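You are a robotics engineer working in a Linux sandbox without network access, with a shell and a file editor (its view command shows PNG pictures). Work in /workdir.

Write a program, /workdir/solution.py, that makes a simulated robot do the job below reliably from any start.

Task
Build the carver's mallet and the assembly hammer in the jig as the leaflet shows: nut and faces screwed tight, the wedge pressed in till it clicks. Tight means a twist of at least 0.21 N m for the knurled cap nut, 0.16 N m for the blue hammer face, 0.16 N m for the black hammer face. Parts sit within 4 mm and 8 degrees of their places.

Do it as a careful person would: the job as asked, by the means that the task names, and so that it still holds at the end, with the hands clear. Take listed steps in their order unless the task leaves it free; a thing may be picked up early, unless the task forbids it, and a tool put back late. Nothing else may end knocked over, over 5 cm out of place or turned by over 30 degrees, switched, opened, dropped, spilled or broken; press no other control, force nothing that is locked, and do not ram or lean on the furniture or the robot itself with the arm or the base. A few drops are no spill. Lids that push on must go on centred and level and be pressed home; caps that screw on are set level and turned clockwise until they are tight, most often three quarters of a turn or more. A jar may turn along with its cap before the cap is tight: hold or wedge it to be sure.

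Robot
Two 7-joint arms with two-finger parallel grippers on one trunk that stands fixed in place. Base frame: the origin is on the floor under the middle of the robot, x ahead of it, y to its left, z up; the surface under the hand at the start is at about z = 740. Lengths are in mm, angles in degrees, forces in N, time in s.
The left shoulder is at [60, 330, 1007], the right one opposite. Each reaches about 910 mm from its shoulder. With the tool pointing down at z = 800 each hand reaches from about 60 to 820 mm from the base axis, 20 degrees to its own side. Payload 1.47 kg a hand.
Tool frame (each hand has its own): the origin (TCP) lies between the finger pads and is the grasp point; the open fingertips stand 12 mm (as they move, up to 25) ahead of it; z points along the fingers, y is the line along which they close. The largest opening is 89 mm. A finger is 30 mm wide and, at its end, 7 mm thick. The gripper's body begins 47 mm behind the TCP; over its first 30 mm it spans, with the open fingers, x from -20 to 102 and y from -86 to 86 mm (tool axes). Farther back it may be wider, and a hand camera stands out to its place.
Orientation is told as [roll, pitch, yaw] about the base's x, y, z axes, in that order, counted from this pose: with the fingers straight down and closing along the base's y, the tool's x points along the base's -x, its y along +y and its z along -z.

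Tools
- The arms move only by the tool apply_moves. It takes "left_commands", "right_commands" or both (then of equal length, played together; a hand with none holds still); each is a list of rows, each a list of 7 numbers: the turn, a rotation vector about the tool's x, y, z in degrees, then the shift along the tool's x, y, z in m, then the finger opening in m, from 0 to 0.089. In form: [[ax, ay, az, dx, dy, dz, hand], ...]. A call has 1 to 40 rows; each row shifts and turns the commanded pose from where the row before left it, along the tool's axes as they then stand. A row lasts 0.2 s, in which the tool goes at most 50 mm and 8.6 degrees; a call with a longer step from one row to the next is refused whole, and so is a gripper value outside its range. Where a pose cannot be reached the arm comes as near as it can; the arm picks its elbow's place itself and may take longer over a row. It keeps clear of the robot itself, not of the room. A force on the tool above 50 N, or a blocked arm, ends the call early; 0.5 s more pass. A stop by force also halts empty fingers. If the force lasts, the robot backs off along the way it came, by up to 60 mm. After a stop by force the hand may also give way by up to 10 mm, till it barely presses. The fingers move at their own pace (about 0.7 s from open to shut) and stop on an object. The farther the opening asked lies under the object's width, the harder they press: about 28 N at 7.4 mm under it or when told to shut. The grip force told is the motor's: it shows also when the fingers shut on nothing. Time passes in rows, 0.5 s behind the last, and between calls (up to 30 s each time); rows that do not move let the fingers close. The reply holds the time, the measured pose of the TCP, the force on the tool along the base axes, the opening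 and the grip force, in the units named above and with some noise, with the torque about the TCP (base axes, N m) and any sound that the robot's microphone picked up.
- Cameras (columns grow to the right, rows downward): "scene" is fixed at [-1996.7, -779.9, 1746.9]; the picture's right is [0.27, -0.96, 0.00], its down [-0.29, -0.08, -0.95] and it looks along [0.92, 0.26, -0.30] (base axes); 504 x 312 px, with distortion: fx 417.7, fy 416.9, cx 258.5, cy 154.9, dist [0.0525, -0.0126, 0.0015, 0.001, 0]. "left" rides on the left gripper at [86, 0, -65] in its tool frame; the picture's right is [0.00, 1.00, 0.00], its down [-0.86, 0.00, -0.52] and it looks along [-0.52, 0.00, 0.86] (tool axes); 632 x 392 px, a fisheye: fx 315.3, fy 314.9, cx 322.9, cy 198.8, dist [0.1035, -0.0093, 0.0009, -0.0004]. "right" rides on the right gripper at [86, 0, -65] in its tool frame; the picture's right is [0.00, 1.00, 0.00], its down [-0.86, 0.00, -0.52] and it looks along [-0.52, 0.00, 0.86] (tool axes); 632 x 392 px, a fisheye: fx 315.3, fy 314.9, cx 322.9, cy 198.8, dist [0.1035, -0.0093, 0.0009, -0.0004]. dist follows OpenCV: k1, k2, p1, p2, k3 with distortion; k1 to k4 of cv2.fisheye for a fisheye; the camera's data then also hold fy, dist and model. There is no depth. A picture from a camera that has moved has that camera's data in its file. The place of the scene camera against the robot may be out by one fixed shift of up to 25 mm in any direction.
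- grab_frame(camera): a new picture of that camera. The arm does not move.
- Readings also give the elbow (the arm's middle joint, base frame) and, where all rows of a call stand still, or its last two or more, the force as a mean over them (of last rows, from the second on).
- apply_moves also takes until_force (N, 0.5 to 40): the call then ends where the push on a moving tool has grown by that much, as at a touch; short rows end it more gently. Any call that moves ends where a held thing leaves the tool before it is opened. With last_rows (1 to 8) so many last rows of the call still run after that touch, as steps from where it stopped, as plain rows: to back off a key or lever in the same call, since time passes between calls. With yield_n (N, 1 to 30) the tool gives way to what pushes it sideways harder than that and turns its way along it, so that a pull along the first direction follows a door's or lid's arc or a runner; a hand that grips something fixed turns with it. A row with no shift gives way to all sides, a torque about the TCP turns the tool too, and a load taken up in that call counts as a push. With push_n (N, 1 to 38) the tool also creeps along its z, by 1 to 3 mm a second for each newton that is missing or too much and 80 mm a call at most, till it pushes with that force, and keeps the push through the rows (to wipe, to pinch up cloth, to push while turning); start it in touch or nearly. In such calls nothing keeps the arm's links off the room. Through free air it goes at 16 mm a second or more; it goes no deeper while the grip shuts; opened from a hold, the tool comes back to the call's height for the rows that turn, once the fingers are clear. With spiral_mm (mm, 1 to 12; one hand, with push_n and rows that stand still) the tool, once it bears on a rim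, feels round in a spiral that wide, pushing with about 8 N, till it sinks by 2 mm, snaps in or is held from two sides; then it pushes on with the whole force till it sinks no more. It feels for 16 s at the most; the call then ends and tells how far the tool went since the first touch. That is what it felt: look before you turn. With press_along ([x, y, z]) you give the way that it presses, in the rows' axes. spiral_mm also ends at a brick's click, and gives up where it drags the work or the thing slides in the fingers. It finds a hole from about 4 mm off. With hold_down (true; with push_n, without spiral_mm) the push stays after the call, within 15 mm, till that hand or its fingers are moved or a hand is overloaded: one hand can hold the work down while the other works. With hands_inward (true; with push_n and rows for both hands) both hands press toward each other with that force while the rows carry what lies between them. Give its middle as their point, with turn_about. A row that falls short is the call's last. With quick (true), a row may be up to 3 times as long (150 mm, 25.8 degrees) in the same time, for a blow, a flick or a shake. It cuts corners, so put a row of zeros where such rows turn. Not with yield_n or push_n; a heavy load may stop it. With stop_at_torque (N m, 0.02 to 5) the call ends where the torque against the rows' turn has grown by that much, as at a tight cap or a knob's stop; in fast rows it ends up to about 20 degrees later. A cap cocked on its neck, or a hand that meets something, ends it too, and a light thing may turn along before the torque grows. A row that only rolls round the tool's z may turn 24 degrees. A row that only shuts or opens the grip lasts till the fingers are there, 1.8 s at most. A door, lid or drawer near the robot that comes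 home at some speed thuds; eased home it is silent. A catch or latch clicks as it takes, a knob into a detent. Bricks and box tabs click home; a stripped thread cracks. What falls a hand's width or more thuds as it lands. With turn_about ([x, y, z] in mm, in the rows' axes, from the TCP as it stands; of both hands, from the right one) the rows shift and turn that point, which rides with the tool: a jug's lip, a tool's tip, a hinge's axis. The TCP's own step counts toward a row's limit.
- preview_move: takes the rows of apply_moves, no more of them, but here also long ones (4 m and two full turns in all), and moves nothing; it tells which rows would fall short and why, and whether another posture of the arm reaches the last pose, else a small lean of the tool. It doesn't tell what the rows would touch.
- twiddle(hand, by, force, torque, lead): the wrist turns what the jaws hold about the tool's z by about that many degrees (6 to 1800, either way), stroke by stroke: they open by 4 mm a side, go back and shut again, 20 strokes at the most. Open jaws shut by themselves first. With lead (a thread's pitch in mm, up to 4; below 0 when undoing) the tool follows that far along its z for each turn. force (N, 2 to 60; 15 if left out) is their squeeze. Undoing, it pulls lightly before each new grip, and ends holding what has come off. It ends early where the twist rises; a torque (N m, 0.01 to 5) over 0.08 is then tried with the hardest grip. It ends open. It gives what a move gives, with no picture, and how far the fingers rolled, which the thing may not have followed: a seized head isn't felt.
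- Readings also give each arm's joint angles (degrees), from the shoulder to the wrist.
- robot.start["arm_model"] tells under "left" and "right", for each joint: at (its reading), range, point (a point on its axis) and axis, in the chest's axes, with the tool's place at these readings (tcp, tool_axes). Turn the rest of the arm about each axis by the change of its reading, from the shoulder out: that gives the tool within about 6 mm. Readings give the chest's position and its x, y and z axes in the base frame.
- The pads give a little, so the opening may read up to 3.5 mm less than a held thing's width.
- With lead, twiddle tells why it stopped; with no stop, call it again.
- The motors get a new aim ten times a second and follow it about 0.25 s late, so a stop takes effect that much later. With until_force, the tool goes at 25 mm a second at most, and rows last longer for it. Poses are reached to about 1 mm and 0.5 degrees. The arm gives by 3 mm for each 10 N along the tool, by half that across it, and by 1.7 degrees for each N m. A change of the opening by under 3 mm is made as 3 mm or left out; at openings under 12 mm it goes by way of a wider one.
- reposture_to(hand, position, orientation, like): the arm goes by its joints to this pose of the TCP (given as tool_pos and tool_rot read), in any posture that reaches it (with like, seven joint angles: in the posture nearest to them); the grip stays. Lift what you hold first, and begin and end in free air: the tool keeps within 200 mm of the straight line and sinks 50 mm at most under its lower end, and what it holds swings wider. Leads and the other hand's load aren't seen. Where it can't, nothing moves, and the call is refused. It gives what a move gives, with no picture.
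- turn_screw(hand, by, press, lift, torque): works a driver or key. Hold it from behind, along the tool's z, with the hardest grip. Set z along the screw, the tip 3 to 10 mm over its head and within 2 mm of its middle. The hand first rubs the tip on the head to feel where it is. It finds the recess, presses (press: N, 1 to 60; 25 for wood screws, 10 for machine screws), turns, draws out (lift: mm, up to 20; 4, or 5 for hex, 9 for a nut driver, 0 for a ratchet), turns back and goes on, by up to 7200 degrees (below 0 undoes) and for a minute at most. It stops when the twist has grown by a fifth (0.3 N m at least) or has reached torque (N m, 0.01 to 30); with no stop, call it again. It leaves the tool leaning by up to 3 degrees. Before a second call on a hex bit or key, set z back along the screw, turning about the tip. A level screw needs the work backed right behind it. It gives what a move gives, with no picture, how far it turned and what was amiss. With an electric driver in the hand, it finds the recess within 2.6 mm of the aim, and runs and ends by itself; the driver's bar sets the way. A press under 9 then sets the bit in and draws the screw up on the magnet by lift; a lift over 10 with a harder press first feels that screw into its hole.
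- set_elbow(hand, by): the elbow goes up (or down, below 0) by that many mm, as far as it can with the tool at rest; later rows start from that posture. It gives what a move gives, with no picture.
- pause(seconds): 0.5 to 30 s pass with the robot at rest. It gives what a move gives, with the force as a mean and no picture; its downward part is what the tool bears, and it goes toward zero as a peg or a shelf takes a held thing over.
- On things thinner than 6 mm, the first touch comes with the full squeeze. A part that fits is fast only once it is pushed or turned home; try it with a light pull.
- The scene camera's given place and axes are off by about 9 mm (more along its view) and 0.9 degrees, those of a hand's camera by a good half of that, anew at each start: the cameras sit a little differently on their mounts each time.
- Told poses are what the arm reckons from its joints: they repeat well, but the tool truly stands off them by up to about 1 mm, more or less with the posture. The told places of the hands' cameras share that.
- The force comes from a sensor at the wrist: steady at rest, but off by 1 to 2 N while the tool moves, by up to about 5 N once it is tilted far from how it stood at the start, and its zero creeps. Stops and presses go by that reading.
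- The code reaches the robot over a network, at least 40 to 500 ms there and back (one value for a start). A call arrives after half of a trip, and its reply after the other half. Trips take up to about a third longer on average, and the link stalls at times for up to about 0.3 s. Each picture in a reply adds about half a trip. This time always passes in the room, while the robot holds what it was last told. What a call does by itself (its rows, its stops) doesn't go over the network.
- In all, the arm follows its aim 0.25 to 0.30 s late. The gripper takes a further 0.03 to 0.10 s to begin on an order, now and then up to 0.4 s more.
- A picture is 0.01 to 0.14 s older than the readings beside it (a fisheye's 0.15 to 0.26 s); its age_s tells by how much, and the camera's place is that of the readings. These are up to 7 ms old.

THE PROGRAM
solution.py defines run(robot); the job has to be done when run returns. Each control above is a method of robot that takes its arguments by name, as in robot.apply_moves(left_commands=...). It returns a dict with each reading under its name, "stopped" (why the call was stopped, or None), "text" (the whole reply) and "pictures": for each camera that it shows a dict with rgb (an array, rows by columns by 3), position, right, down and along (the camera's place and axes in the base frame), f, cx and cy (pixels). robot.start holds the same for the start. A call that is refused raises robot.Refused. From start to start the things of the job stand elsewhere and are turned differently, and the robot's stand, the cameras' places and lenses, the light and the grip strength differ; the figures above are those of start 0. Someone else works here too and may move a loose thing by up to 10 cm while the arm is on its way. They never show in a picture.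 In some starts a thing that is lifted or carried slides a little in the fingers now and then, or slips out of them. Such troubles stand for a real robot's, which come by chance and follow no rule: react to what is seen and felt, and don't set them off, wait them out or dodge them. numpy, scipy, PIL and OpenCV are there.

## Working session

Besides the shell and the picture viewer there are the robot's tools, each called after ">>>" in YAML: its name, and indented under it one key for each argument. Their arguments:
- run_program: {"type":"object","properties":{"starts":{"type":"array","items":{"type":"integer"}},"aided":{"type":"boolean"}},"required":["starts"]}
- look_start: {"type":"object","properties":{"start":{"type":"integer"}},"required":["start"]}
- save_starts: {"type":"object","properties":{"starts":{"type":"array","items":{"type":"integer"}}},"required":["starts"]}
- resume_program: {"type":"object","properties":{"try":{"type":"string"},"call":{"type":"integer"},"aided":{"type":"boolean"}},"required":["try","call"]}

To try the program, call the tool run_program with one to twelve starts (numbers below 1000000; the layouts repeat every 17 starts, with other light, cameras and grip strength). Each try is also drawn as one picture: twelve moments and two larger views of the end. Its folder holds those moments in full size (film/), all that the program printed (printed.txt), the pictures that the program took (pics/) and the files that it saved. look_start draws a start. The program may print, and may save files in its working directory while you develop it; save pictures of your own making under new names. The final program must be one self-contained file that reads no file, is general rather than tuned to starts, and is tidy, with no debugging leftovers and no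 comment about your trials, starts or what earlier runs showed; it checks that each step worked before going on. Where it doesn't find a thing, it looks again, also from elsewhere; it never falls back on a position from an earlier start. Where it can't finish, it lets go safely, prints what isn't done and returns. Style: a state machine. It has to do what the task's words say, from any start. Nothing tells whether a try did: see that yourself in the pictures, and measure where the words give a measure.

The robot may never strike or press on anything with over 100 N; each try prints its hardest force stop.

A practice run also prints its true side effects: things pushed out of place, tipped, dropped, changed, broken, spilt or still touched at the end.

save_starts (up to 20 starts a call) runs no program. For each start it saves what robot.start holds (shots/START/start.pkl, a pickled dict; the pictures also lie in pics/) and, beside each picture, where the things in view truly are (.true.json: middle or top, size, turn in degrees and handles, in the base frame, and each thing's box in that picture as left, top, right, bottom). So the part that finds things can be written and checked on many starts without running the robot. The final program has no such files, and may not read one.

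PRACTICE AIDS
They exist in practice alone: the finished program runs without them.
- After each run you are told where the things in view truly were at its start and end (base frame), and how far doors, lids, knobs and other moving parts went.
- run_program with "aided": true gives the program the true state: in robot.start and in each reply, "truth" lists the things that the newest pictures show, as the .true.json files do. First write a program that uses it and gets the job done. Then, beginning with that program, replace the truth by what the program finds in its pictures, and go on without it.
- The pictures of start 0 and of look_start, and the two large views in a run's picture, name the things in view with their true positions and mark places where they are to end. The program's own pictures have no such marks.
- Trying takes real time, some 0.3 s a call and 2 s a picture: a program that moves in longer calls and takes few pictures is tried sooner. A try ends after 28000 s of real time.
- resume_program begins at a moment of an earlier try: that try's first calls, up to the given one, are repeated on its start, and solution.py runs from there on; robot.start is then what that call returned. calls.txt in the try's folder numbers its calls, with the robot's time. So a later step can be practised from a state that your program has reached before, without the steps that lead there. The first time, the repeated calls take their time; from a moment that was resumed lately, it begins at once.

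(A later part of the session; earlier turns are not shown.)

```bash
cd /workdir; cat dev.py; cat mk.py; cat x_mix.py
```

```text
# ---- development harness
import pickle, base64, time, traceback, zlib
np.set_printoptions(precision=2, suppress=True, linewidth=200)
LOGF = None; CALLS = [0]; VIEWS = []; STATES = {}; JOB = []
def note(*a):
    if LOGF and a[0] != 'judged': print('   #', *[round(float(x), 3) if isinstance(x, (float, np.floating)) else x for x in a], file=LOGF, flush=True)
def all_things(b): return (b.jig, b.leaflet, b.block, *b.parts)
def flat(r): return r and {**vars(r), 'grip': vars(r.grip), 'helper': flat(r.helper)}
def unflat(d): return d and Reach(**{**{k: v for k, v in d.items() if k != 'tipped'}, 'grip': Grip(**d['grip']), 'helper': unflat(d['helper'])})
def snap(job):
    b = job.bench
    return dict(poses={t.name: t.pose for t in all_things(b)}, done=[p.name for p in b.done], rests=[p for s, p in b.rests], bare=b.bare.astype(np.float16), table=b.table, mat=b.mat, sounds=list(job.link.sounds), ways=[a.way_out for a in job.arms],
                arms=[(a.camera.correction, a.offset, a.asked, a.load and a.load.name, a.load_pose) for a in job.arms],
                errand=job.errand and (job.errand.part.name, job.errand.arm.hand, None, flat(job.errand.fetch), flat(job.errand.bring), job.errand.to_seat))
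def restore(job, s):
    b = job.bench; by = {t.name: t for t in all_things(b)}
    for k, p in s['poses'].items(): by[k].pose = p
    b.done = [by[k] for k in s['done']]; b.rests = [(rest_shape(), p) for p in s['rests']]; b.bare = s['bare'].astype(float); b.table = s['table']; b.mat = s.get('mat')
    job.link.sounds = s.get('sounds', ['snap'])
    for a, w in zip(job.arms, s.get('ways', ())): a.way_out = w
    if len(b.bare): b.bare[:, 2] = b.table
    for a, (c, o, k, l, lp) in zip(job.arms, s['arms']): a.camera.correction, a.offset, a.asked, a.load, a.load_pose = c, o, k, by.get(l), lp
    if s.get('errand'):
        p, h, g, f, br, ts = s['errand']; job.errand = Errand(by[p], job.arms[HANDS.index(h)], unflat(f), unflat(br), ts)
class Spy:
    def __init__(s, robot): s.robot = robot; s.start = robot.start; s.Refused = robot.Refused; s.last = robot.start
    def __getattr__(s, name):
        def f(**k):
            CALLS[0] += 1
            try: r = getattr(s.robot, name)(**k)
            except s.Refused as e: CALLS[0] -= 1; print(CALLS[0], name, 'REFUSED', e, np.round(k.get('like', 0)), file=LOGF, flush=True); raise
            h = k.get('hand') or k.get('camera') or next((x for x in HANDS if x + '_commands' in k), None) or s.__dict__.get('h', 'left'); s.h = h
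            if name == 'grab_frame':
                a = JOB[0].arms[HANDS.index(h)]
                VIEWS.append(dict(call=CALLS[0], hand=h, rgb=r['pictures'][h]['rgb'], tool=a.pose, opening=a.opening, truth=r.get('truth'), state=snap(JOB[0]), tag=s.__dict__.get('tag')))
                print(CALLS[0], 'pic', h, 'view', len(VIEWS) - 1, file=LOGF, flush=True); return r
            known = tuple(x + ':' for x in r)
            extra = [l for l in r['text'].split('\n') if not l.startswith(('time', 'left_', 'right_', 'chest', 'left joints', 'right joints'))]
            if name == 'preview_move': print(CALLS[0], 'preview', r['text'][:400].replace('\n', ' '), file=LOGF, flush=True); return r
            if name == 'reposture_to' or len(k.get(h + '_commands', '')) > 3: extra.insert(0, 'q %s' % np.round(r[h + '_joint angles']).astype(int))
            rows = k.get(h + '_commands')
            print(CALLS[0], r['time'], name[:5], h[0], len(rows) if rows else '', {a: b for a, b in k.items() if 'comm' not in a and a not in ('hand', 'position', 'orientation', 'like', 'seconds', 'turn_about', 'press_along')} or '',
                  r[h + '_tool_pos'], 'F', r[h + '_contact_force'], 'M', r[h + '_moment'], 'o', r[h + '_opening'], r[h + '_grasp_force'], ' '.join(extra)[:400], file=LOGF, flush=True)
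            return r
        return f
def run(robot):
    global LOGF
    LOGF = open('log.txt', 'w'); spy = Spy(robot)
    if RESUME:
        start, state = pickle.loads(zlib.decompress(base64.b64decode(RESUME)))
        for p in start['pictures'].values(): p['rgb'] = np.zeros((392, 632, 3), np.uint8)
        spy.start = start
    first = {**spy.start, 'pictures': {h: {k: v for k, v in spy.start['pictures'][h].items() if k != 'rgb'} for h in HANDS}}
    job = Job(spy); JOB[:] = [job]
    def traced(name, f):
        def g():
            e = job.errand; spy.tag = (name, e and e.part.name)
            print('==', name, '' if name in ('choose', 'survey') or not e else '%s %s tilt %.0f' % (e.part.name, e.arm.hand, angle_between(e.fetch.grip.pose[:3, 2], -Z)), 'after call', CALLS[0], 'cpu %.0f' % time.process_time(), file=LOGF, flush=True)
            STATES.setdefault(CALLS[0], {**snap(job), 'state': name})
            if name == 'choose':
                if STOP and STOP in [p.name for p in job.bench.done]: return None
            try: return f()
            except Setback as s: note('SETBACK', s); raise
        return g
    src = list(vars(Job))
    for name in src[src.index('survey'):]:
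        if callable(getattr(job, name)) and not name.startswith('_') and getattr(Job, name).__code__.co_argcount == 1 and name not in ('check_hold',): setattr(job, name, traced(name, getattr(job, name)))
    if RESUME:
        restore(job, state); job.arms[0].link.reply = robot.start; job.survey = getattr(job, state.get('state', 'choose')); CALLS[0] = CALL0
    try: job.run()
    except Exception: traceback.print_exc(file=LOGF); print('EXC', traceback.format_exc()[-200:])
    finally: LOGF.flush(); pickle.dump((first, STATES, VIEWS), open('dump.pkl', 'wb'))
# mk.py [--stop part] [--resume rundir call] [--with extra.py]  -> dev build of solution.py
import sys,glob,pickle,base64,zlib
a=sys.argv[1:];stop=a[a.index('--stop')+1] if '--stop' in a else None;res=None;c0=0
if '--resume' in a:
    i=a.index('--resume');first,states,_=pickle.load(open(f'runs/{a[i+1]}/dump.pkl','rb'));c0=int(a[i+2])
    first.pop('truth',None);res=base64.b64encode(zlib.compress(pickle.dumps((first,states[c0])))).decode()
s=''.join(open(f).read() for f in sorted(glob.glob('src/*.py')))+open('dev.py').read()+f'STOP={stop!r}\nCALL0={c0}\nRESUME={res!r}\n'
if '--with' in a:s+=open(a[a.index('--with')+1]).read()
compile(s,'solution.py','exec');open('solution.py','w').write(s)

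_run = run
def run(robot):
    k = int(np.sum(robot.start["pictures"]["left"]["rgb"][::7, ::7])) % 4
    print("regrip" if k == 0 else "drops"); globals()["print"] = lambda *a, file=None, **kw: file and __import__("builtins").print(*a, file=file, **kw)
    exec("\nRG = Counter()\nold_run_on, old_catch = Spanner.run_on, Spanner.catch\ndef x_run_on(self):\n    n = self.arm.load.name; RG[n] += 1\n    if RG[n] == 2 and n != 'blue face': raise Setback('injected stop')\n    return old_run_on(self)\ndef x_catch(self):\n    r = old_catch(self); n = self.arm.load.name; RG[n, 0] += 1\n    return r and not (RG[n, 0] == 1 and 'face' in n)\nSpanner.run_on, Spanner.catch = x_run_on, x_catch\n" if k == 0 else "\nRS = {}\nTN={'mallet handle':'round mallet handle','hammer handle':'oval hammer handle','cap nut':'knurled cap nut','collar':'oval steel collar','hammer head':'banded hammer head','wedge':'red wedge','black face':'black hammer face','blue face':'blue hammer face'}\ntn=lambda k:TN.get(k,k.replace(' ring',' head ring'))\ndef x_truth(job, part):\n    CALLS[0] += 1\n    return next((t for t in job.link.robot.robot.grab_frame(camera='scene')['truth'] if t['name'] == tn(part.name)), None)\ndef x_last(part, n=1):\n    t = next((t for v in VIEWS[:-n - 1:-1] for t in v['truth'] if t['name'] == tn(part.name)), None)\n    return t and (t['centre'], t['tilt'])\nold_bring, old_choose, old_search, old_round, old_take = Job.bring, Job.choose, Job.search, Job.look_round, Job.take\ndef x_choose(self):\n    b, spy = self.bench, self.link.robot\n    if not RS:\n        R = RS['r'] = np.random.default_rng(int(np.sum(spy.start['pictures']['left']['rgb'][::7, ::7]))); P = b.parts\n        RS['n'] = {P[10]: 4, P[11]: 3, P[2]: 1, P[12]: 1, P[13]: 1, P[14]: 1, P[15]: 1, **{P[i]: 1 for i in R.choice(range(3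, 10), 2, False)}}\n        b.parts[2:] = b.parts[:1:-1]\n    p = b.to_do[0] if b.to_do else None\n    if p and 'handle' not in p.name and (p not in RS['n'] or self.tries > 9):\n        if p in RS['n']: note('SKIP', p.name)\n        self.tries = 0\n        if p.pose is None: p.pose = b.seat_pose(p); b.parts.remove(p)\n        else: b.done.append(p)\n        return self.choose\n    return old_choose(self)\ndef x_search(self):\n    p = self.bench.missing[0]; t = x_truth(self, p)\n    if t and t['centre'][2] < 700: note('FLOOR', p.name); self.tries = 10; return self.choose\n    try: s = old_search(self)\n    except Setback: self.tries += 3; raise\n    note('ADOPT', p.name, p.middle(p.pose), angle_between(p.pose[:3, 2], Z), 'TRUE', x_last(p, 30)); return s\ndef x_round(self, point, distance, sides):\n    if len(sides) > 2:\n        tag = self.link.robot.tag; self.link.robot.tag = ('search', tag[1], 'old'); old_round(self, point, distance, ((-80, 20), (80, 20))); self.link.robot.tag = ('search', tag[1], 'new')\n    out = old_round(self, point, distance, sides); self.link.robot.tag = self.link.robot.tag[:2]; return out\ndef x_take(self):\n    e = self.errand; p = e.part; note('TAKE', p.name, e.to_seat, p.middle(p.pose), angle_between(p.pose[:3, 2], Z), 'TRUE', x_last(p))\n    if e.to_seat and RS['n'].get(p) == 0: self.bench.done.append(p); self.tries = 0; return self.choose\n    return old_take(self)\ndef x_bring(self):\n    e, b = self.errand, self.bench; arm, part = e.arm, e.part; R = RS['r']\n    if not e.to_seat or part not in RS['n']: return old_bring(self)\n    RS['n'][part] -= 1; self.tries = 0\n    w = [arm.posture, *arm.way_to(e.bring.posture, b.room())]\n    q = np.concatenate([np.linspace(x, y, int(abs(x - y).max() / 5) + 2)[1:] for x, y in itertools.pairwise(w)])\n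    arm.trace(q[:max(1, int(len(q) * R.uniform(0.1, 0.8)))]); arm.grip(e.fetch.grip.width + 12)\n    note('DROP', part.name, place(arm.pose)); arm.grip(e.fetch.grip.width - 10); self.check_hold()\n    return old_bring(self)\nJob.bring, Job.choose, Job.search, Job.look_round, Job.take = x_bring, x_choose, x_search, x_round, x_take\nBench.stays_in_reach = lambda self, part: True\nJob.unclicked = None\n", globals()); _run(robot)
```

```bash
cd /workdir; for s in 89 90 91 92 93 94 95 96 97 98 99 100; do echo "$s $(stat -c '%y' runs/028_start$s/log.txt | cut -c12-19) $(stat -c '%y' runs/028_start$s/calls.txt | cut -c12-19) $(ls -t --full-time runs/028_start$s/pics | sed -n 2p | awk '{print $7}' | cut -c1-8) $(ls -tr --full-time runs/028_start$s/pics | sed -n 2p | awk '{print $7}' | cut -c1-8) $(tail -n1 runs/028_start$s/calls.txt) $(grep -o 'cpu [0-9]*' runs/028_start$s/log.txt | tail -1) $(du -m runs/028_start$s/dump.pkl 2>/dev/null | cut -f1)"; done; free -m; nproc; cat /sys/fs/cgroup/memory.max /sys/fs/cgroup/memory.peak /sys/fs/cgroup/memory.events 2>/dev/null; dmesg 2>/dev/null | tail; df -h /workdir /tmp
```

```text
89 13:29:54 00:00:00 00:00:00 00:00:00 1621 3081.1 s apply_moves cpu 611 172
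90 12:44:04 00:00:00 00:00:00 00:00:00 836 1471.1 s grab_frame cpu 100 
91 13:04:59 00:00:00 00:00:00 00:00:00 1139 2380.4 s apply_moves cpu 425 
92 13:19:17 00:00:00 00:00:00 00:00:00 1419 2793.6 s grab_frame cpu 455 
93 13:34:00 00:00:00 00:00:00 00:00:00 1709 3323.5 s apply_moves cpu 631 194
94 13:08:58 00:00:00 00:00:00 00:00:00 1365 2394.6 s grab_frame cpu 413 
95 13:37:12 00:00:00 00:00:00 00:00:00 1714 3273.0 s reposture_to cpu 678 185
96 13:45:02 00:00:00 00:00:00 00:00:00 1929 3685.6 s reposture_to cpu 782 223
97 13:40:06 00:00:00 00:00:00 00:00:00 1860 3877.8 s apply_moves cpu 653 203
98 13:33:00 00:00:00 00:00:00 00:00:00 1605 3124.8 s apply_moves cpu 667 178
99 14:50:29 00:00:00 00:00:00 00:00:00 3626 7667.4 s apply_moves cpu 1495 405
100 12:22:42 00:00:00 00:00:00 00:00:00 643 1116.6 s grab_frame cpu 116 
               total        used        free      shared  buff/cache   available
Mem:            3984         301        3742          13         128        3683
Swap:              0           0           0
2
Filesystem      Size  Used Avail Use% Mounted on
/dev/vda        252G   12G   70G  15% /
/dev/vda        252G   12G   70G  15% /
```

```bash
cd /workdir
python3 mk.py; cat src/65_find.py src/70_bench.py
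```

```text
# ------------------------------------------------------------ finding things

def resemblance(tints, tint):
    """How well each pixel of an image matches a tint. Bare metal takes any colour but the mat's."""
    if tint is METAL:
        return 1 - resemblance(tints, MAT)
    middle, spread = np.reshape(tint, (2, 3))
    off = cv2.transform(tints, np.c_[np.diag(1 / spread), -middle / spread])
    return 1 / (1 + np.square(cv2.transform(off * off, np.ones((1, 3))) / 1.5))


class Chart:
    """The table from straight above, as some views show it between the (shape, pose) things that stand on it."""

    CELL = 2.0

    def __init__(self, views, table, standing=(), low=(180, -720), high=(980, 680)):
        self.views, self.table, self.standing = views, table, standing
        axes = [np.arange(start, end, self.CELL, dtype=np.float32) for start, end in zip(low, high)]
        self.cells = np.dstack(np.meshgrid(*axes, table, indexing="ij"))
        self.layers = {}
        self.unclaimed = np.ones(self.cells.shape[:2], np.float32)
        self.ruled_out = []

    def layer(self, level):
        """Each view's tints at that height over the table, and how much each view counts there."""
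        if level not in self.layers:
            coarse, size = self.cells[2::5, 2::5] + level * Z, self.cells.shape[1::-1]
            tints, weights = [], []
            for view in self.views:
                pixels = cv2.resize(view.pixels(coarse).astype(np.float32), size)
                sight = place(view.pose) - coarse
                merit = (unit(sight)[..., 2] ** 4 * (300 / length(sight)) ** 2).astype(np.float32)
                tints.append(sample(view.tints, pixels))
                weights.append(sample(view.window(self.standing), pixels) * cv2.resize(merit, size))
            self.layers = {level: (tints, weights / (np.sum(weights, axis=0) + 0.01))}
        return self.layers[level]

    def likeness(self, tint, level):
        """How well the table matches a tint at that height."""
        return sum(weight * resemblance(tints, tint) for tints, weight in zip(*self.layer(level)))

    def changes(self, earlier, level):
        """How unlike these views are to each of the earlier chart's, at that height."""
        old = [(tints, weight < 0.01) for tints, weight in zip(*earlier.layer(level))]
        total, scales = 0, np.array([[6.0, 80, 60]])
        for tints, weight in zip(*self.layer(level)):
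            offs = [cv2.transform(np.square(tints - was), scales) + 9 * unseen for was, unseen in old]
            total += weight * np.minimum(np.min(offs, axis=0), 1)
        return total.astype(np.float32)

    def stencil(self, shape, pose):
        """Positive where the shape covers the table, negative round it."""
        corners = carry(pose, shape.corners())
        count = int(np.max(length(corners[:, :2])) / self.CELL) + 8
        steps = np.arange(-count, count + 1) * self.CELL
        heights = np.linspace(1, min(np.max(corners[:, 2]), 50) - 1, 7)
        points = np.stack(np.meshgrid(steps, steps, heights, indexing="ij"), axis=-1)
        inside = np.any(shape.depth(carry(inverse(pose), points)) > -0.3, axis=2)
        away = self.CELL * distance_transform_edt(~binary_fill_holes(inside))
        rim = (away > 4) & (away <= 14)
        return inside / inside.sum() - 0.9 * rim / rim.sum()

    def peaks(self, likeness, stencil, yaws, count):
        """The (score, spot on the table) at which the turned stencil matches best."""
        middle, found = (len(stencil) // 2,) * 2, []
        best, best_yaws = np.zeros((2, *likeness.shape), np.float32)
        for yaw in yaws:
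            turned = cv2.warpAffine(stencil, cv2.getRotationMatrix2D(middle, float(yaw), 1), stencil.shape)
            scores = cv2.filter2D(likeness, -1, turned, borderType=cv2.BORDER_CONSTANT)
            best_yaws[scores > best] = yaw
            best = np.maximum(best, scores)
        floor = max(0.12, 0.4 * best.max())
        while len(found) < count and best.max() > floor:
            i, j = np.unravel_index(np.argmax(best), best.shape)
            found.append((best[i, j], shift(*self.cells[i, j]) @ turn(Z, best_yaws[i, j])))
            cv2.circle(best, (int(j), int(i)), 15, 0, -1)
        return found

    def best_views(self, point, count):
        def merit(view):
            sight = place(view.pose) - point
            shown = np.mean(view.shows(point + 20 * CORNERS * (1, 1, 0), self.standing))
            return (shown - 0.6) * sight[2] / length(sight) ** 2

        merits = np.array([merit(view) for view in self.views])
        return [self.views[k] for k in np.argsort(merits)[-count:] if merits[k] > max(0.3 * merits.max(), 0)]

    def area(self, corners):
        """A mask of the cells between the corners."""
        cells = (corners - self.cells[0, 0])[:, 1::-1] / self.CELL
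        return cv2.fillConvexPoly(0 * self.unclaimed, cv2.convexHull(cells.astype(np.int32)), 1)

    def claim(self, things):
        """Keeps later searches off the places of these (shape, pose)."""
        for shape, pose in things:
            self.unclaimed *= 1 - self.area(carry(pose, shape.corners()))

    def matches(self, thing, lies, likeness):
        """The (score, pose) in which a thing that lies so matches best by its outline from above."""
        stencil, folds = self.stencil(thing.shape, lies), thing.folds_from_above(lies)
        yaws = np.arange(0, 360 / folds, 15 if len(stencil) < 60 else 6)
        return [(score, spot @ turn(Z, yaw) @ lies)
                for score, spot in self.peaks(likeness, stencil, yaws, 6 if thing.tint is METAL else 3)
                for yaw in ((0, 180) if folds == 1 else (0,))]

    def sightings(self, thing):
        """The likeliest (merit, pose) of a thing that lies as laid out: by its colour, then by its edges."""
        for score, seed in self.matches(thing, thing.lies, self.likeness(thing.tint, thing.level) * self.unclaimed):
            if views := self.best_views(thing.middle(seed), 3):
                pose, support = thing.refit(views, seed, (6, 4, 2.5, 2))
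                yield support * np.sqrt(score) * thing.right_way_round(views, pose), pose

    def find(self, things):
        """Gives their poses to those things that the chart shows, the clearest first."""
        things = sorted(things, key=lambda thing: thing.level)
        sightings = [(merit, pose, thing) for thing in things for merit, pose in self.sightings(thing)]
        for merit, pose, thing in sorted(sightings, key=lambda sighting: -sighting[0]):
            cell = (thing.middle(pose) - self.cells[0, 0])[None, None, 1::-1] / self.CELL
            if merit > 0.3 and thing.pose is None and sample(self.unclaimed, cell).item() > 0.5:
                note("found", thing.name, merit, thing.middle(pose))
                thing.pose = pose
                self.claim([(thing.shape, pose)])

    def judge(self, thing, seed, doubt, others):
        """The (merit, pose) of a fit: by its edges, by its colour, and by how it rests on the table or the others."""
        middle = thing.middle(seed)
        views = self.best_views(middle, 5)
        if not views:
            return 0.0, seed
        pose, support = fit(views, thing.shape, seed, doubt, (8, 5, 3, 2, 2), self.standing, shift(*middle))
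        if any(length(thing.middle(pose) - point) < radius for point, radius in self.ruled_out):
            return 0.0, pose
        points = carry(pose, thing.shape.surface[::7])
        sunk, borne = (max(self.table - np.min(each[:, 2]),
                           *(np.max(shape.depth(carry(inverse(at), each))) for shape, at in others))
                       for each in (points, points - 2 * Z))
        inside = 0.85 * points[None] + 0.15 * thing.middle(pose)
        colour = np.mean([resemblance(sample(view.tints, view.pixels(inside)), thing.tint) for view in views])
        edges = np.mean([np.sum(view.trace(thing.shape, pose, self.standing)[3]) for view in views])
        rests = np.interp(sunk, (1.5, 5.5), (1, 0.7)) * np.interp(borne, (-1.5, 0.5), (0.75, 1))
        merit = support * min(colour / 0.3, 1) * (edges / 100) ** 0.25 * rests * thing.right_way_round(views, pose)
        merit *= 1.0 if len(views) > 1 else 0.6
        note("judged", merit, pose, support, colour, edges, sunk, doubt[2] > 0, 0, len(views))
        return merit, pose

    def fallen(self, thing, earlier, mat, others, seeds):
        """The likeliest (merit, pose) of a thing that may lie on any side, on the others too, or near a seed."""
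        def best(results):
            return max(results, key=lambda result: result[0])

        found, flat, free = [], (5, 5, 0, 0, 0, 10), (5, 5, 5, 10, 10, 10)
        for lies, floor in itertools.product(thing.ways_to_lie(), (0, PLATE_TOP + 2, SOCKET_TOP + 2)):
            level = floor + 1.4 * thing.middle(lies)[2]
            fresh = self.area(mat) * np.maximum(self.changes(earlier, level), self.unclaimed * (not floor))
            for _, seed in self.matches(thing, lies, self.likeness(thing.tint, level) * fresh):
                merit, pose = self.judge(thing, moved(seed, floor * Z), flat, others)
                found += [(1.05 * merit, pose), self.judge(thing, pose, free, others)]
        found += [self.judge(thing, seed, free, others) for seed in seeds]
        middle, rolls = shift(*thing.middle(UPRIGHT)), np.outer(range(15, 360, 15), (0, 0, 0, 0, 1, 0))
        for steps in (rolls, np.random.default_rng(0).normal(0, free, (24, 6))):
            centred = best(found)[1] @ middle
            found += [self.judge(thing, centred @ nudge(step) @ inverse(middle), free, others) for step in steps]
        return best(found)

    def mat(self):
        """Points round the mat's edge."""
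        green = (self.likeness(MAT, 0) > 0.6).astype(np.uint8)
        outlines, _ = cv2.findContours(green, cv2.RETR_EXTERNAL, cv2.CHAIN_APPROX_SIMPLE)
        columns, rows = cv2.convexHull(max(outlines, key=cv2.contourArea))[:, 0].T
        return self.cells[rows, columns]

    def jig(self, thing):
        """Roughly the pose of the jig, which faces the robot; or None."""
        likeness = self.likeness(thing.tint, thing.level) / 2 + self.likeness(METAL, thing.level) / 2
        for score, spot in self.peaks(likeness, self.stencil(thing.shape, thing.lies), np.arange(-40, 41, 2), 1):
            if score > 0.4:
                return spot
        return None

    def leaflet(self, thing):
        """The leaflet's pose by its lower edge, with paper behind it and mat before and beside it; or None."""
        x, y = np.mgrid[-130:131, -130:131] * self.CELL
        behind = (x > 0) & (x < 24)
        paper, before = behind & (abs(y) < 212), (x < 0) & (x > -16) & (abs(y) < 212)
        ends, beside = paper & (abs(y) > 180), behind & (abs(y) > 216) & (abs(y) < 250)
        stencil = sum(share * patch / patch.sum()
                      for share, patch in ((0.3, paper), (-0.3, before), (0.2, ends), (-0.2, beside)))
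        likeness = self.likeness(thing.tint, thing.level) - self.likeness(MAT, thing.level)
        found = []
        for score, spot in self.peaks(likeness, stencil, np.arange(-30, 31, 2), 3):
            pose, support = fit(self.views, thing.shape, spot, (8, 15, 0, 0, 0, 3), (12, 8, 5, 3))
            found.append((score * (support + 0.5), pose))
        merit, pose = max(found, key=lambda sighting: sighting[0], default=(0, None))
        return pose if merit > 0.2 else None


def calibrate(views, jig, guess):
    """Corrects the camera of these views by the jig; returns the jig's pose and how well it fits."""
    def match_alone(view):
        best, support = guess, 0.0
        for offset in sorted(itertools.product(range(-24, 25, 12), repeat=2), key=length):
            if support < 0.84:
                trial = fit([view], jig, shift(*offset) @ guess, (10, 10, 8, 1, 1, 2), (12, 8, 5, 3, 2))
                best, support = max((best, support), trial, key=lambda result: result[1])
        return match_outline(view, jig, best, 2) if support > 0.75 else None

    matches = list(filter(None, (match_alone(view) for view in views if len(view.trace(jig, guess)[0]) > 250)))
    if len(matches) < 3:
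        return guess, 0.0
    views, doubt = [match.view for match in matches], (10, 10, 3, 0.1, 0.1, 2)
    pose, _ = fit(views, jig, guess, doubt, (30, 6), cameras=[views[0].camera], settled=matches)
    return fit(views, jig, pose, doubt, (2, 1.5), cameras=[views[0].camera])


# ---------------------------------------------------------------- planning

@dataclass
class Reach:
    """How an arm gets at a part in a pose: with which grip, from which posture, and how wide open.

    stroke: how far the hand can turn the part at one go. short: how far before its seat the hand has to let go.
    helper: how the other arm holds what the part screws onto. topples: the part may not stay as it is laid down.
    """
    cost: float
    pose: np.ndarray
    grip: Grip
    posture: np.ndarray
    opening: float
    stroke: float = 0.0
    short: float = 0.0
    helper: "Reach" = None
    topples: bool = False


@dataclass
class Errand:
    """One arm takes a part and brings it to its seat, or to a place on the table that is easier to reach.

    For a part that is on its thread already, fetch and bring are one and the same.
    """
    part: Thing
    arm: Arm
    fetch: Reach
    bring: Reach
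    to_seat: bool


def placed(things):
    """The (shape, pose) of those things whose place is known."""
    return [(thing.shape, thing.pose) for thing in things if thing.pose is not None]


class Bench:
    """What is where, and how the arms can move it."""

    HOVER, BACK_OFF = 55.0, 55.0
    FAIR_COST, FAIR_REACH = 13.0, 755.0
    SEEN = 0.42

    def __init__(self, arms):
        self.arms = arms
        self.table = 740.0
        self.jig = Thing("jig", jig_shape(), WOOD, 1, UPRIGHT, PLATE_TOP)
        self.leaflet = Thing("leaflet", leaflet_shape(), PAPER, 1, UPRIGHT, 6)
        self.block = Thing("slotted block", block_shape(), WOOD, 2, UPRIGHT, 24)
        self.parts = make_parts(self.jig)
        self.head = self.parts[-1].seat.base
        self.done = []
        self.rests = []
        self.first_views = []
        self.mat = self.bare = np.zeros((0, 3))
        self.failures = Counter()

    @property
    def to_do(self):
        return [part for part in self.parts if part not in self.done]

    @property
    def missing(self):
        return [part for part in self.to_do if part.pose is None]

    def seat_pose(self, part):
        base = part.seat.base
        return (self.seat_pose(base) if base in self.to_do else base.pose) @ part.seat.pose

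    def room(self, without=None, at_its_turn=False, slack=0.0):
        """The room without one part: as it is now, or as it will be when that part's turn has come."""
        built = self.to_do[:self.to_do.index(without)] if at_its_turn else ()
        things = [(thing.shape, self.seat_pose(thing) if thing in built else thing.pose)
                  for thing in (self.jig, self.leaflet, self.block, *self.parts) if thing is not without]
        things = [(shape, pose) for shape, pose in things if pose is not None]
        unseen = Shape()
        unseen.add_box((-300, -500, -100), (175, 500, 20), edges=False)
        unseen.add_box((-135, -35, 0), (-65, 35, 900), edges=False)
        for x, y, _ in (arm.chain.shoulder for arm in self.arms):
            unseen.add_box((x - 70, y - 70, 0), (x + 70, y + 70, 165), edges=False)
        if not len(self.bare):
            unseen.add_box((175, -700, 0), (1000, 700, 55), edges=False)
        if self.leaflet.pose is None:
            unseen.add_box((760, -700, 0), (1000, 700, 270), edges=False)
        return Room(self.table, self.bare, [*things, *self.rests, (unseen, shift(z=self.table))], slack)

    def take_stock(self, views):
        """Finds the loose things, the handles' rests and the bare mat in the views of the survey."""
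        chart = Chart(views, self.table)
        self.first_views, self.mat = views, chart.mat()
        chart.unclaimed = chart.area(self.mat)
        inner = cv2.erode(chart.unclaimed, np.ones((61, 61)), borderValue=0)
        self.bare = chart.cells[::10, ::10][inner[::10, ::10] > 0]
        chart.claim(placed([self.jig, self.leaflet]))
        chart.find(thing for thing in (self.block, *self.parts) if thing.tint is not METAL)
        self.rests = [(rest_shape(), shift(*place(pose)[:2], self.table) @ turn(Z, heading(pose[:3, 2])))
                      for _, pose in placed(self.parts[:2])]
        chart.claim(self.rests)
        chart.find(part for part in self.parts if part.tint is METAL)

    def locate(self, part, views, centre, radius, checked=()):
        """The likeliest (merit, pose) of a lost part: round a point or on its seat, but not at a checked point."""
        if not views:
            return 0.0, None
        radius += np.max(np.ptp(part.shape.corners(), axis=0)) / 2
        bounds = np.clip([centre - radius, centre + radius], self.mat.min(axis=0) - 80, self.mat.max(axis=0) + 80)
        chart, earlier = (Chart(each, self.table, placed([self.leaflet, *standing]), *bounds[:, :2])
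                          for each, standing in ((views, self.done), (self.first_views, [])))
        others = placed([self.jig, self.block, *self.parts])
        chart.claim(others + self.rests)
        chart.ruled_out = [(shape.middle(pose), 5) for shape, pose in others] + [(point, 25) for point in checked]
        on_its_way = [self.seat_pose(part) @ shift(z=rise) for rise in np.arange(0, part.seat.travel + 4, 8)]
        cocked = [on_its_way[-2] @ turn(axis, angle) for axis in (X, Y) for angle in (-25, 25)]
        merit, pose = chart.fallen(part, earlier, self.mat, others, on_its_way + cocked)
        note("located", part.name, merit, part.middle(pose), "tilt", angle_between(pose[:3, 2], Z), len(views))
        return merit, pose

    def adopt(self, part, pose):
        """Takes note of where a lost part is. It may have dropped into its seat."""
        part.pose = pose
        if self.is_at_seat(part) and not part.seat.twist:
            self.tick_off(part)

    def is_at_seat(self, part):
        off = inverse(self.seat_pose(part)) @ part.pose
        x, y, rise = part.middle(off) - part.middle(UPRIGHT)
        return np.hypot(x, y) < 12 and abs(off[2, 2]) > 0.9 and rise < (20 if part.seat.twist else 6.5)

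    def tick_off(self, part):
        part.pose = self.seat_pose(part)
        self.done.append(part)

    def shows_seated(self, part, view):
        seat, standing = self.seat_pose(part), placed([self.jig, *self.done])
        _, support = fit([view], part.shape, seat, (3, 3, 0.1, 1, 1, 2), (8, 5, 3, 2, 2), standing)
        note("seated", support)
        return support > 0.5

    def lean(self, view):
        """How the hammer is seen to lean in its socket, as it does under one face alone."""
        hammer = self.head.seat.base
        cluster = Cluster([(part.shape, part.pose) for part in self.done[self.done.index(self.head):]])
        seeds = [hammer.pose @ turn((x, y, 0)) @ inverse(hammer.pose)
                 for x in (0, -1.5, 1.5, -3, 3) for y in (0, -2, 2)]
        lean, support = max((fit([view], cluster, seed, (0.3, 0.3, 0.3, 1, 1, 2), (10, 6, 4, 3, 2), frame=hammer.pose)
                             for seed in seeds), key=lambda result: result[1])
        note("lean", carry(lean, place(self.head.pose)) - place(self.head.pose), rotvec(lean), support)
        if support < 0.45:
            raise Setback("the hammer's head is not made out")
        return lean

    def reach_on_table(self, arm, grip, poses, room):
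        """The easiest way to get at a part in one of these poses."""
        found = []
        for pose in poses:
            tool = pose @ grip.pose
            if abs(tool[2, 1]) > 0.75 or tool[2, 2] > -0.15:
                continue
            hover = moved(tool, self.HOVER * way_up(tool))
            for spare, cost in ((22, 0.0), (10, 1.5)):
                route = arm.route([hover, blend(hover, tool, 0.6), tool], grip.width + spare, room)
                if route:
                    cost += route[0] + 15 * abs(tool[2, 1])
                    found.append(Reach(cost, pose, grip, route[1][0], grip.width + spare))
                    break
        return min(found, key=lambda reach: reach.cost + abs(reach.posture[6]) / 150, default=None)

    def reach_to_lay(self, arm, part, grip, pose, room):
        """Like reach_on_table. Where the hand would be in the table, the part is let go tipped: by so little that
        it falls into the pose, else onto another side."""
        def tipped(alike, angle):
            tool = alike @ grip.pose
            centre, axis = shift(*part.middle(alike)), unit(np.cross(Z, tool[:3, 2] - 0.01 * tool[:3, 0]))
            down, further = (part.shape.lowered(centre @ turn(axis, by) @ inverse(centre) @ alike, self.table)
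                             for by in (angle, angle + 10))
            settles = angle % 90 == 0 or part.middle(further)[2] > part.middle(down)[2]
            drop = max(0.5 - np.min(room.heights(carry_balls(down @ grip.pose, hand_balls(grip.width + 10)))), 0)
            return [moved(down, drop * Z)] if settles and drop < 7 + angle % 90 / 4 else []

        for angle in (*range(0, 91, 10), 180):
            poses = [each for alike in part.alike(pose) for each in tipped(alike, angle)]
            if reach := self.reach_on_table(arm, grip, poses, room):
                return replace(reach, cost=reach.cost + angle / 3, topples=angle > 0)
        return None

    def helpers(self, arm, thing, room):
        """The ways in which an arm can hold a seated thing still, each with the room that it takes."""
        found = []
        for grip in thing.holds:
            for alike in thing.alike(self.seat_pose(thing)):
                way_in = [alike @ grip.pose @ shift(z=-back) for back in np.linspace(self.BACK_OFF, 0, 3)]
                route = arm.route(way_in, grip.width + 24, room)
                if route:
                    reach = Reach(route[0] + grip.cost, alike, grip, route[1][0], grip.width + 24)
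                    found.append((reach, arm.sweep(route[1], reach.opening)))
        return found

    def reach_at_seat(self, arm, part, grip, room, helpers):
        seat, opening, found = part.seat, grip.width + 10, []
        if seat.twist:
            choices = [(stroke, 0, 150 / stroke) for stroke in (200, 120, 80, 50)]
        else:
            choices = [(0, short, short / 10) for short in (0, 11, 25, 45, 62) if short <= seat.travel - 8]
        for stroke, short, cost in choices:
            for alike in part.alike(self.seat_pose(part)):
                way_in = [alike @ shift(z=rise) @ grip.pose for rise in np.linspace(seat.travel + 32, short, 4)]
                way_in += [alike @ turn(Z, -angle) @ grip.pose for angle in np.arange(stroke, 0, -20)[::-1]]
                route = arm.route([*way_in, way_in[-1] @ shift(z=-self.BACK_OFF)], opening, room)
                if not route:
                    continue
                total, postures, helper = route[0] + cost + abs(route[1][:, 6].mean()) / 150, route[1], None
                if seat.twist:
                    sweep = arm.sweep(postures, opening)
                    gaps = [(apart(sweep, balls), reach) for reach, balls in helpers(arm.other)]
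                    costs = [(reach.cost / 2 + 5 * np.exp(-gap / 60), reach) for gap, reach in gaps if gap > 10]
                    if not costs:
                        continue
                    extra, helper = min(costs, key=lambda choice: choice[0])
                    total += extra
                found.append(Reach(total, alike, grip, postures[0], opening, stroke, short, helper))
            if found:
                return min(found, key=lambda reach: reach.cost)
        return None

    def stays_in_reach(self, part):
        room = self.room(part, at_its_turn=True)
        return any(self.reach_on_table(arm, grip, part.alike(part.pose), room)
                   for grip in part.grips + part.spare_grips for arm in self.arms
                   if length((part.middle(part.pose) - arm.chain.shoulder)[:2]) < self.FAIR_REACH)

    def spare_places(self, part):
        """Poses on the bare mat, those first that are roomy and near the middle of both arms' reach."""
        room = self.room(part)
        gaps = room.gaps(np.c_[self.bare + 5 * Z, np.zeros(len(self.bare))])
        off_middle = sum(abs(length((self.bare - arm.chain.shoulder)[:, :2]) - 520) for arm in self.arms)
        merit = np.where(gaps > 42, np.minimum(gaps, 65) - 0.1 * off_middle, -np.inf)
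        for _ in range(16):
            if np.isfinite(np.max(merit)):
                spot = self.bare[np.argmax(merit)]
                merit[length(self.bare - spot) < 90] = -np.inf
                for yaw in np.arange(0, 360 / part.folds_from_above(part.lies), 45):
                    pose = part.shape.lowered(shift(*spot) @ turn(Z, yaw) @ part.lies, self.table)
                    balls = shape_balls(part.shape, pose)
                    if np.min(room.gaps(balls)) > 8 and np.max(np.min(cdist(balls[:, :3], self.bare), axis=1)) < 60:
                        yield pose

    def errand(self, part):
        """The next errand that gets a part towards its seat."""
        now, later = self.room(part), self.room(part, at_its_turn=True)
        side = np.sign(place(inverse(self.jig.pose) @ self.seat_pose(part) @ shift(z=100))[1])

        def on_table(pose, room):
            return cache(lambda arm, grip: self.reach_on_table(arm, grip, part.alike(pose), room))

        def laid(pose):
            return lambda arm, grip: self.reach_to_lay(arm, part, grip, pose, now)

        def cheapest(source, target, limit):
            holds = [(grip.cost + 1.5 * (arm.side != side) + self.failures[grip] + self.failures[arm, part], arm, grip)
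                     for arm in self.arms for grip in (part.grips if target is seat else part.spare_grips)]
            best = None
            for cost, arm, grip in sorted(holds, key=lambda hold: hold[0]):
                fetch = cost < limit - 1 and source(arm, grip)
                sure = fetch and (target is not seat or source is seat or abs((fetch.pose @ grip.pose)[2, 1]) < 0.2)
                bring = sure and cost + fetch.cost < limit and target(arm, grip)
                if bring and cost + fetch.cost + bring.cost < limit:
                    best, limit = Errand(part, arm, fetch, bring, target is seat), cost + fetch.cost + bring.cost
            return best

        helpers = cache(lambda arm: self.helpers(arm, part.seat.base, later))
        seat = cache(lambda arm, grip: self.reach_at_seat(arm, part, grip, later, helpers))
        if self.is_at_seat(part) and (errand := cheapest(seat, seat, np.inf)):
            return errand
        for limit, slack in ((self.FAIR_COST, 0), (np.inf, 0), (np.inf, 5), (np.inf, 12)):
            here = on_table(part.pose, self.room(part, slack=slack))
            errand = part is self.to_do[0] and cheapest(here, seat, limit)
            for pose in () if errand else self.spare_places(part):
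                errand = errand or (cheapest(on_table(pose, later), seat, limit)
                                    and cheapest(here, laid(pose), 2.5 * limit))
            if errand:
                return errand
        raise Setback(f"no hand can bring the {part.name} to its place")
```

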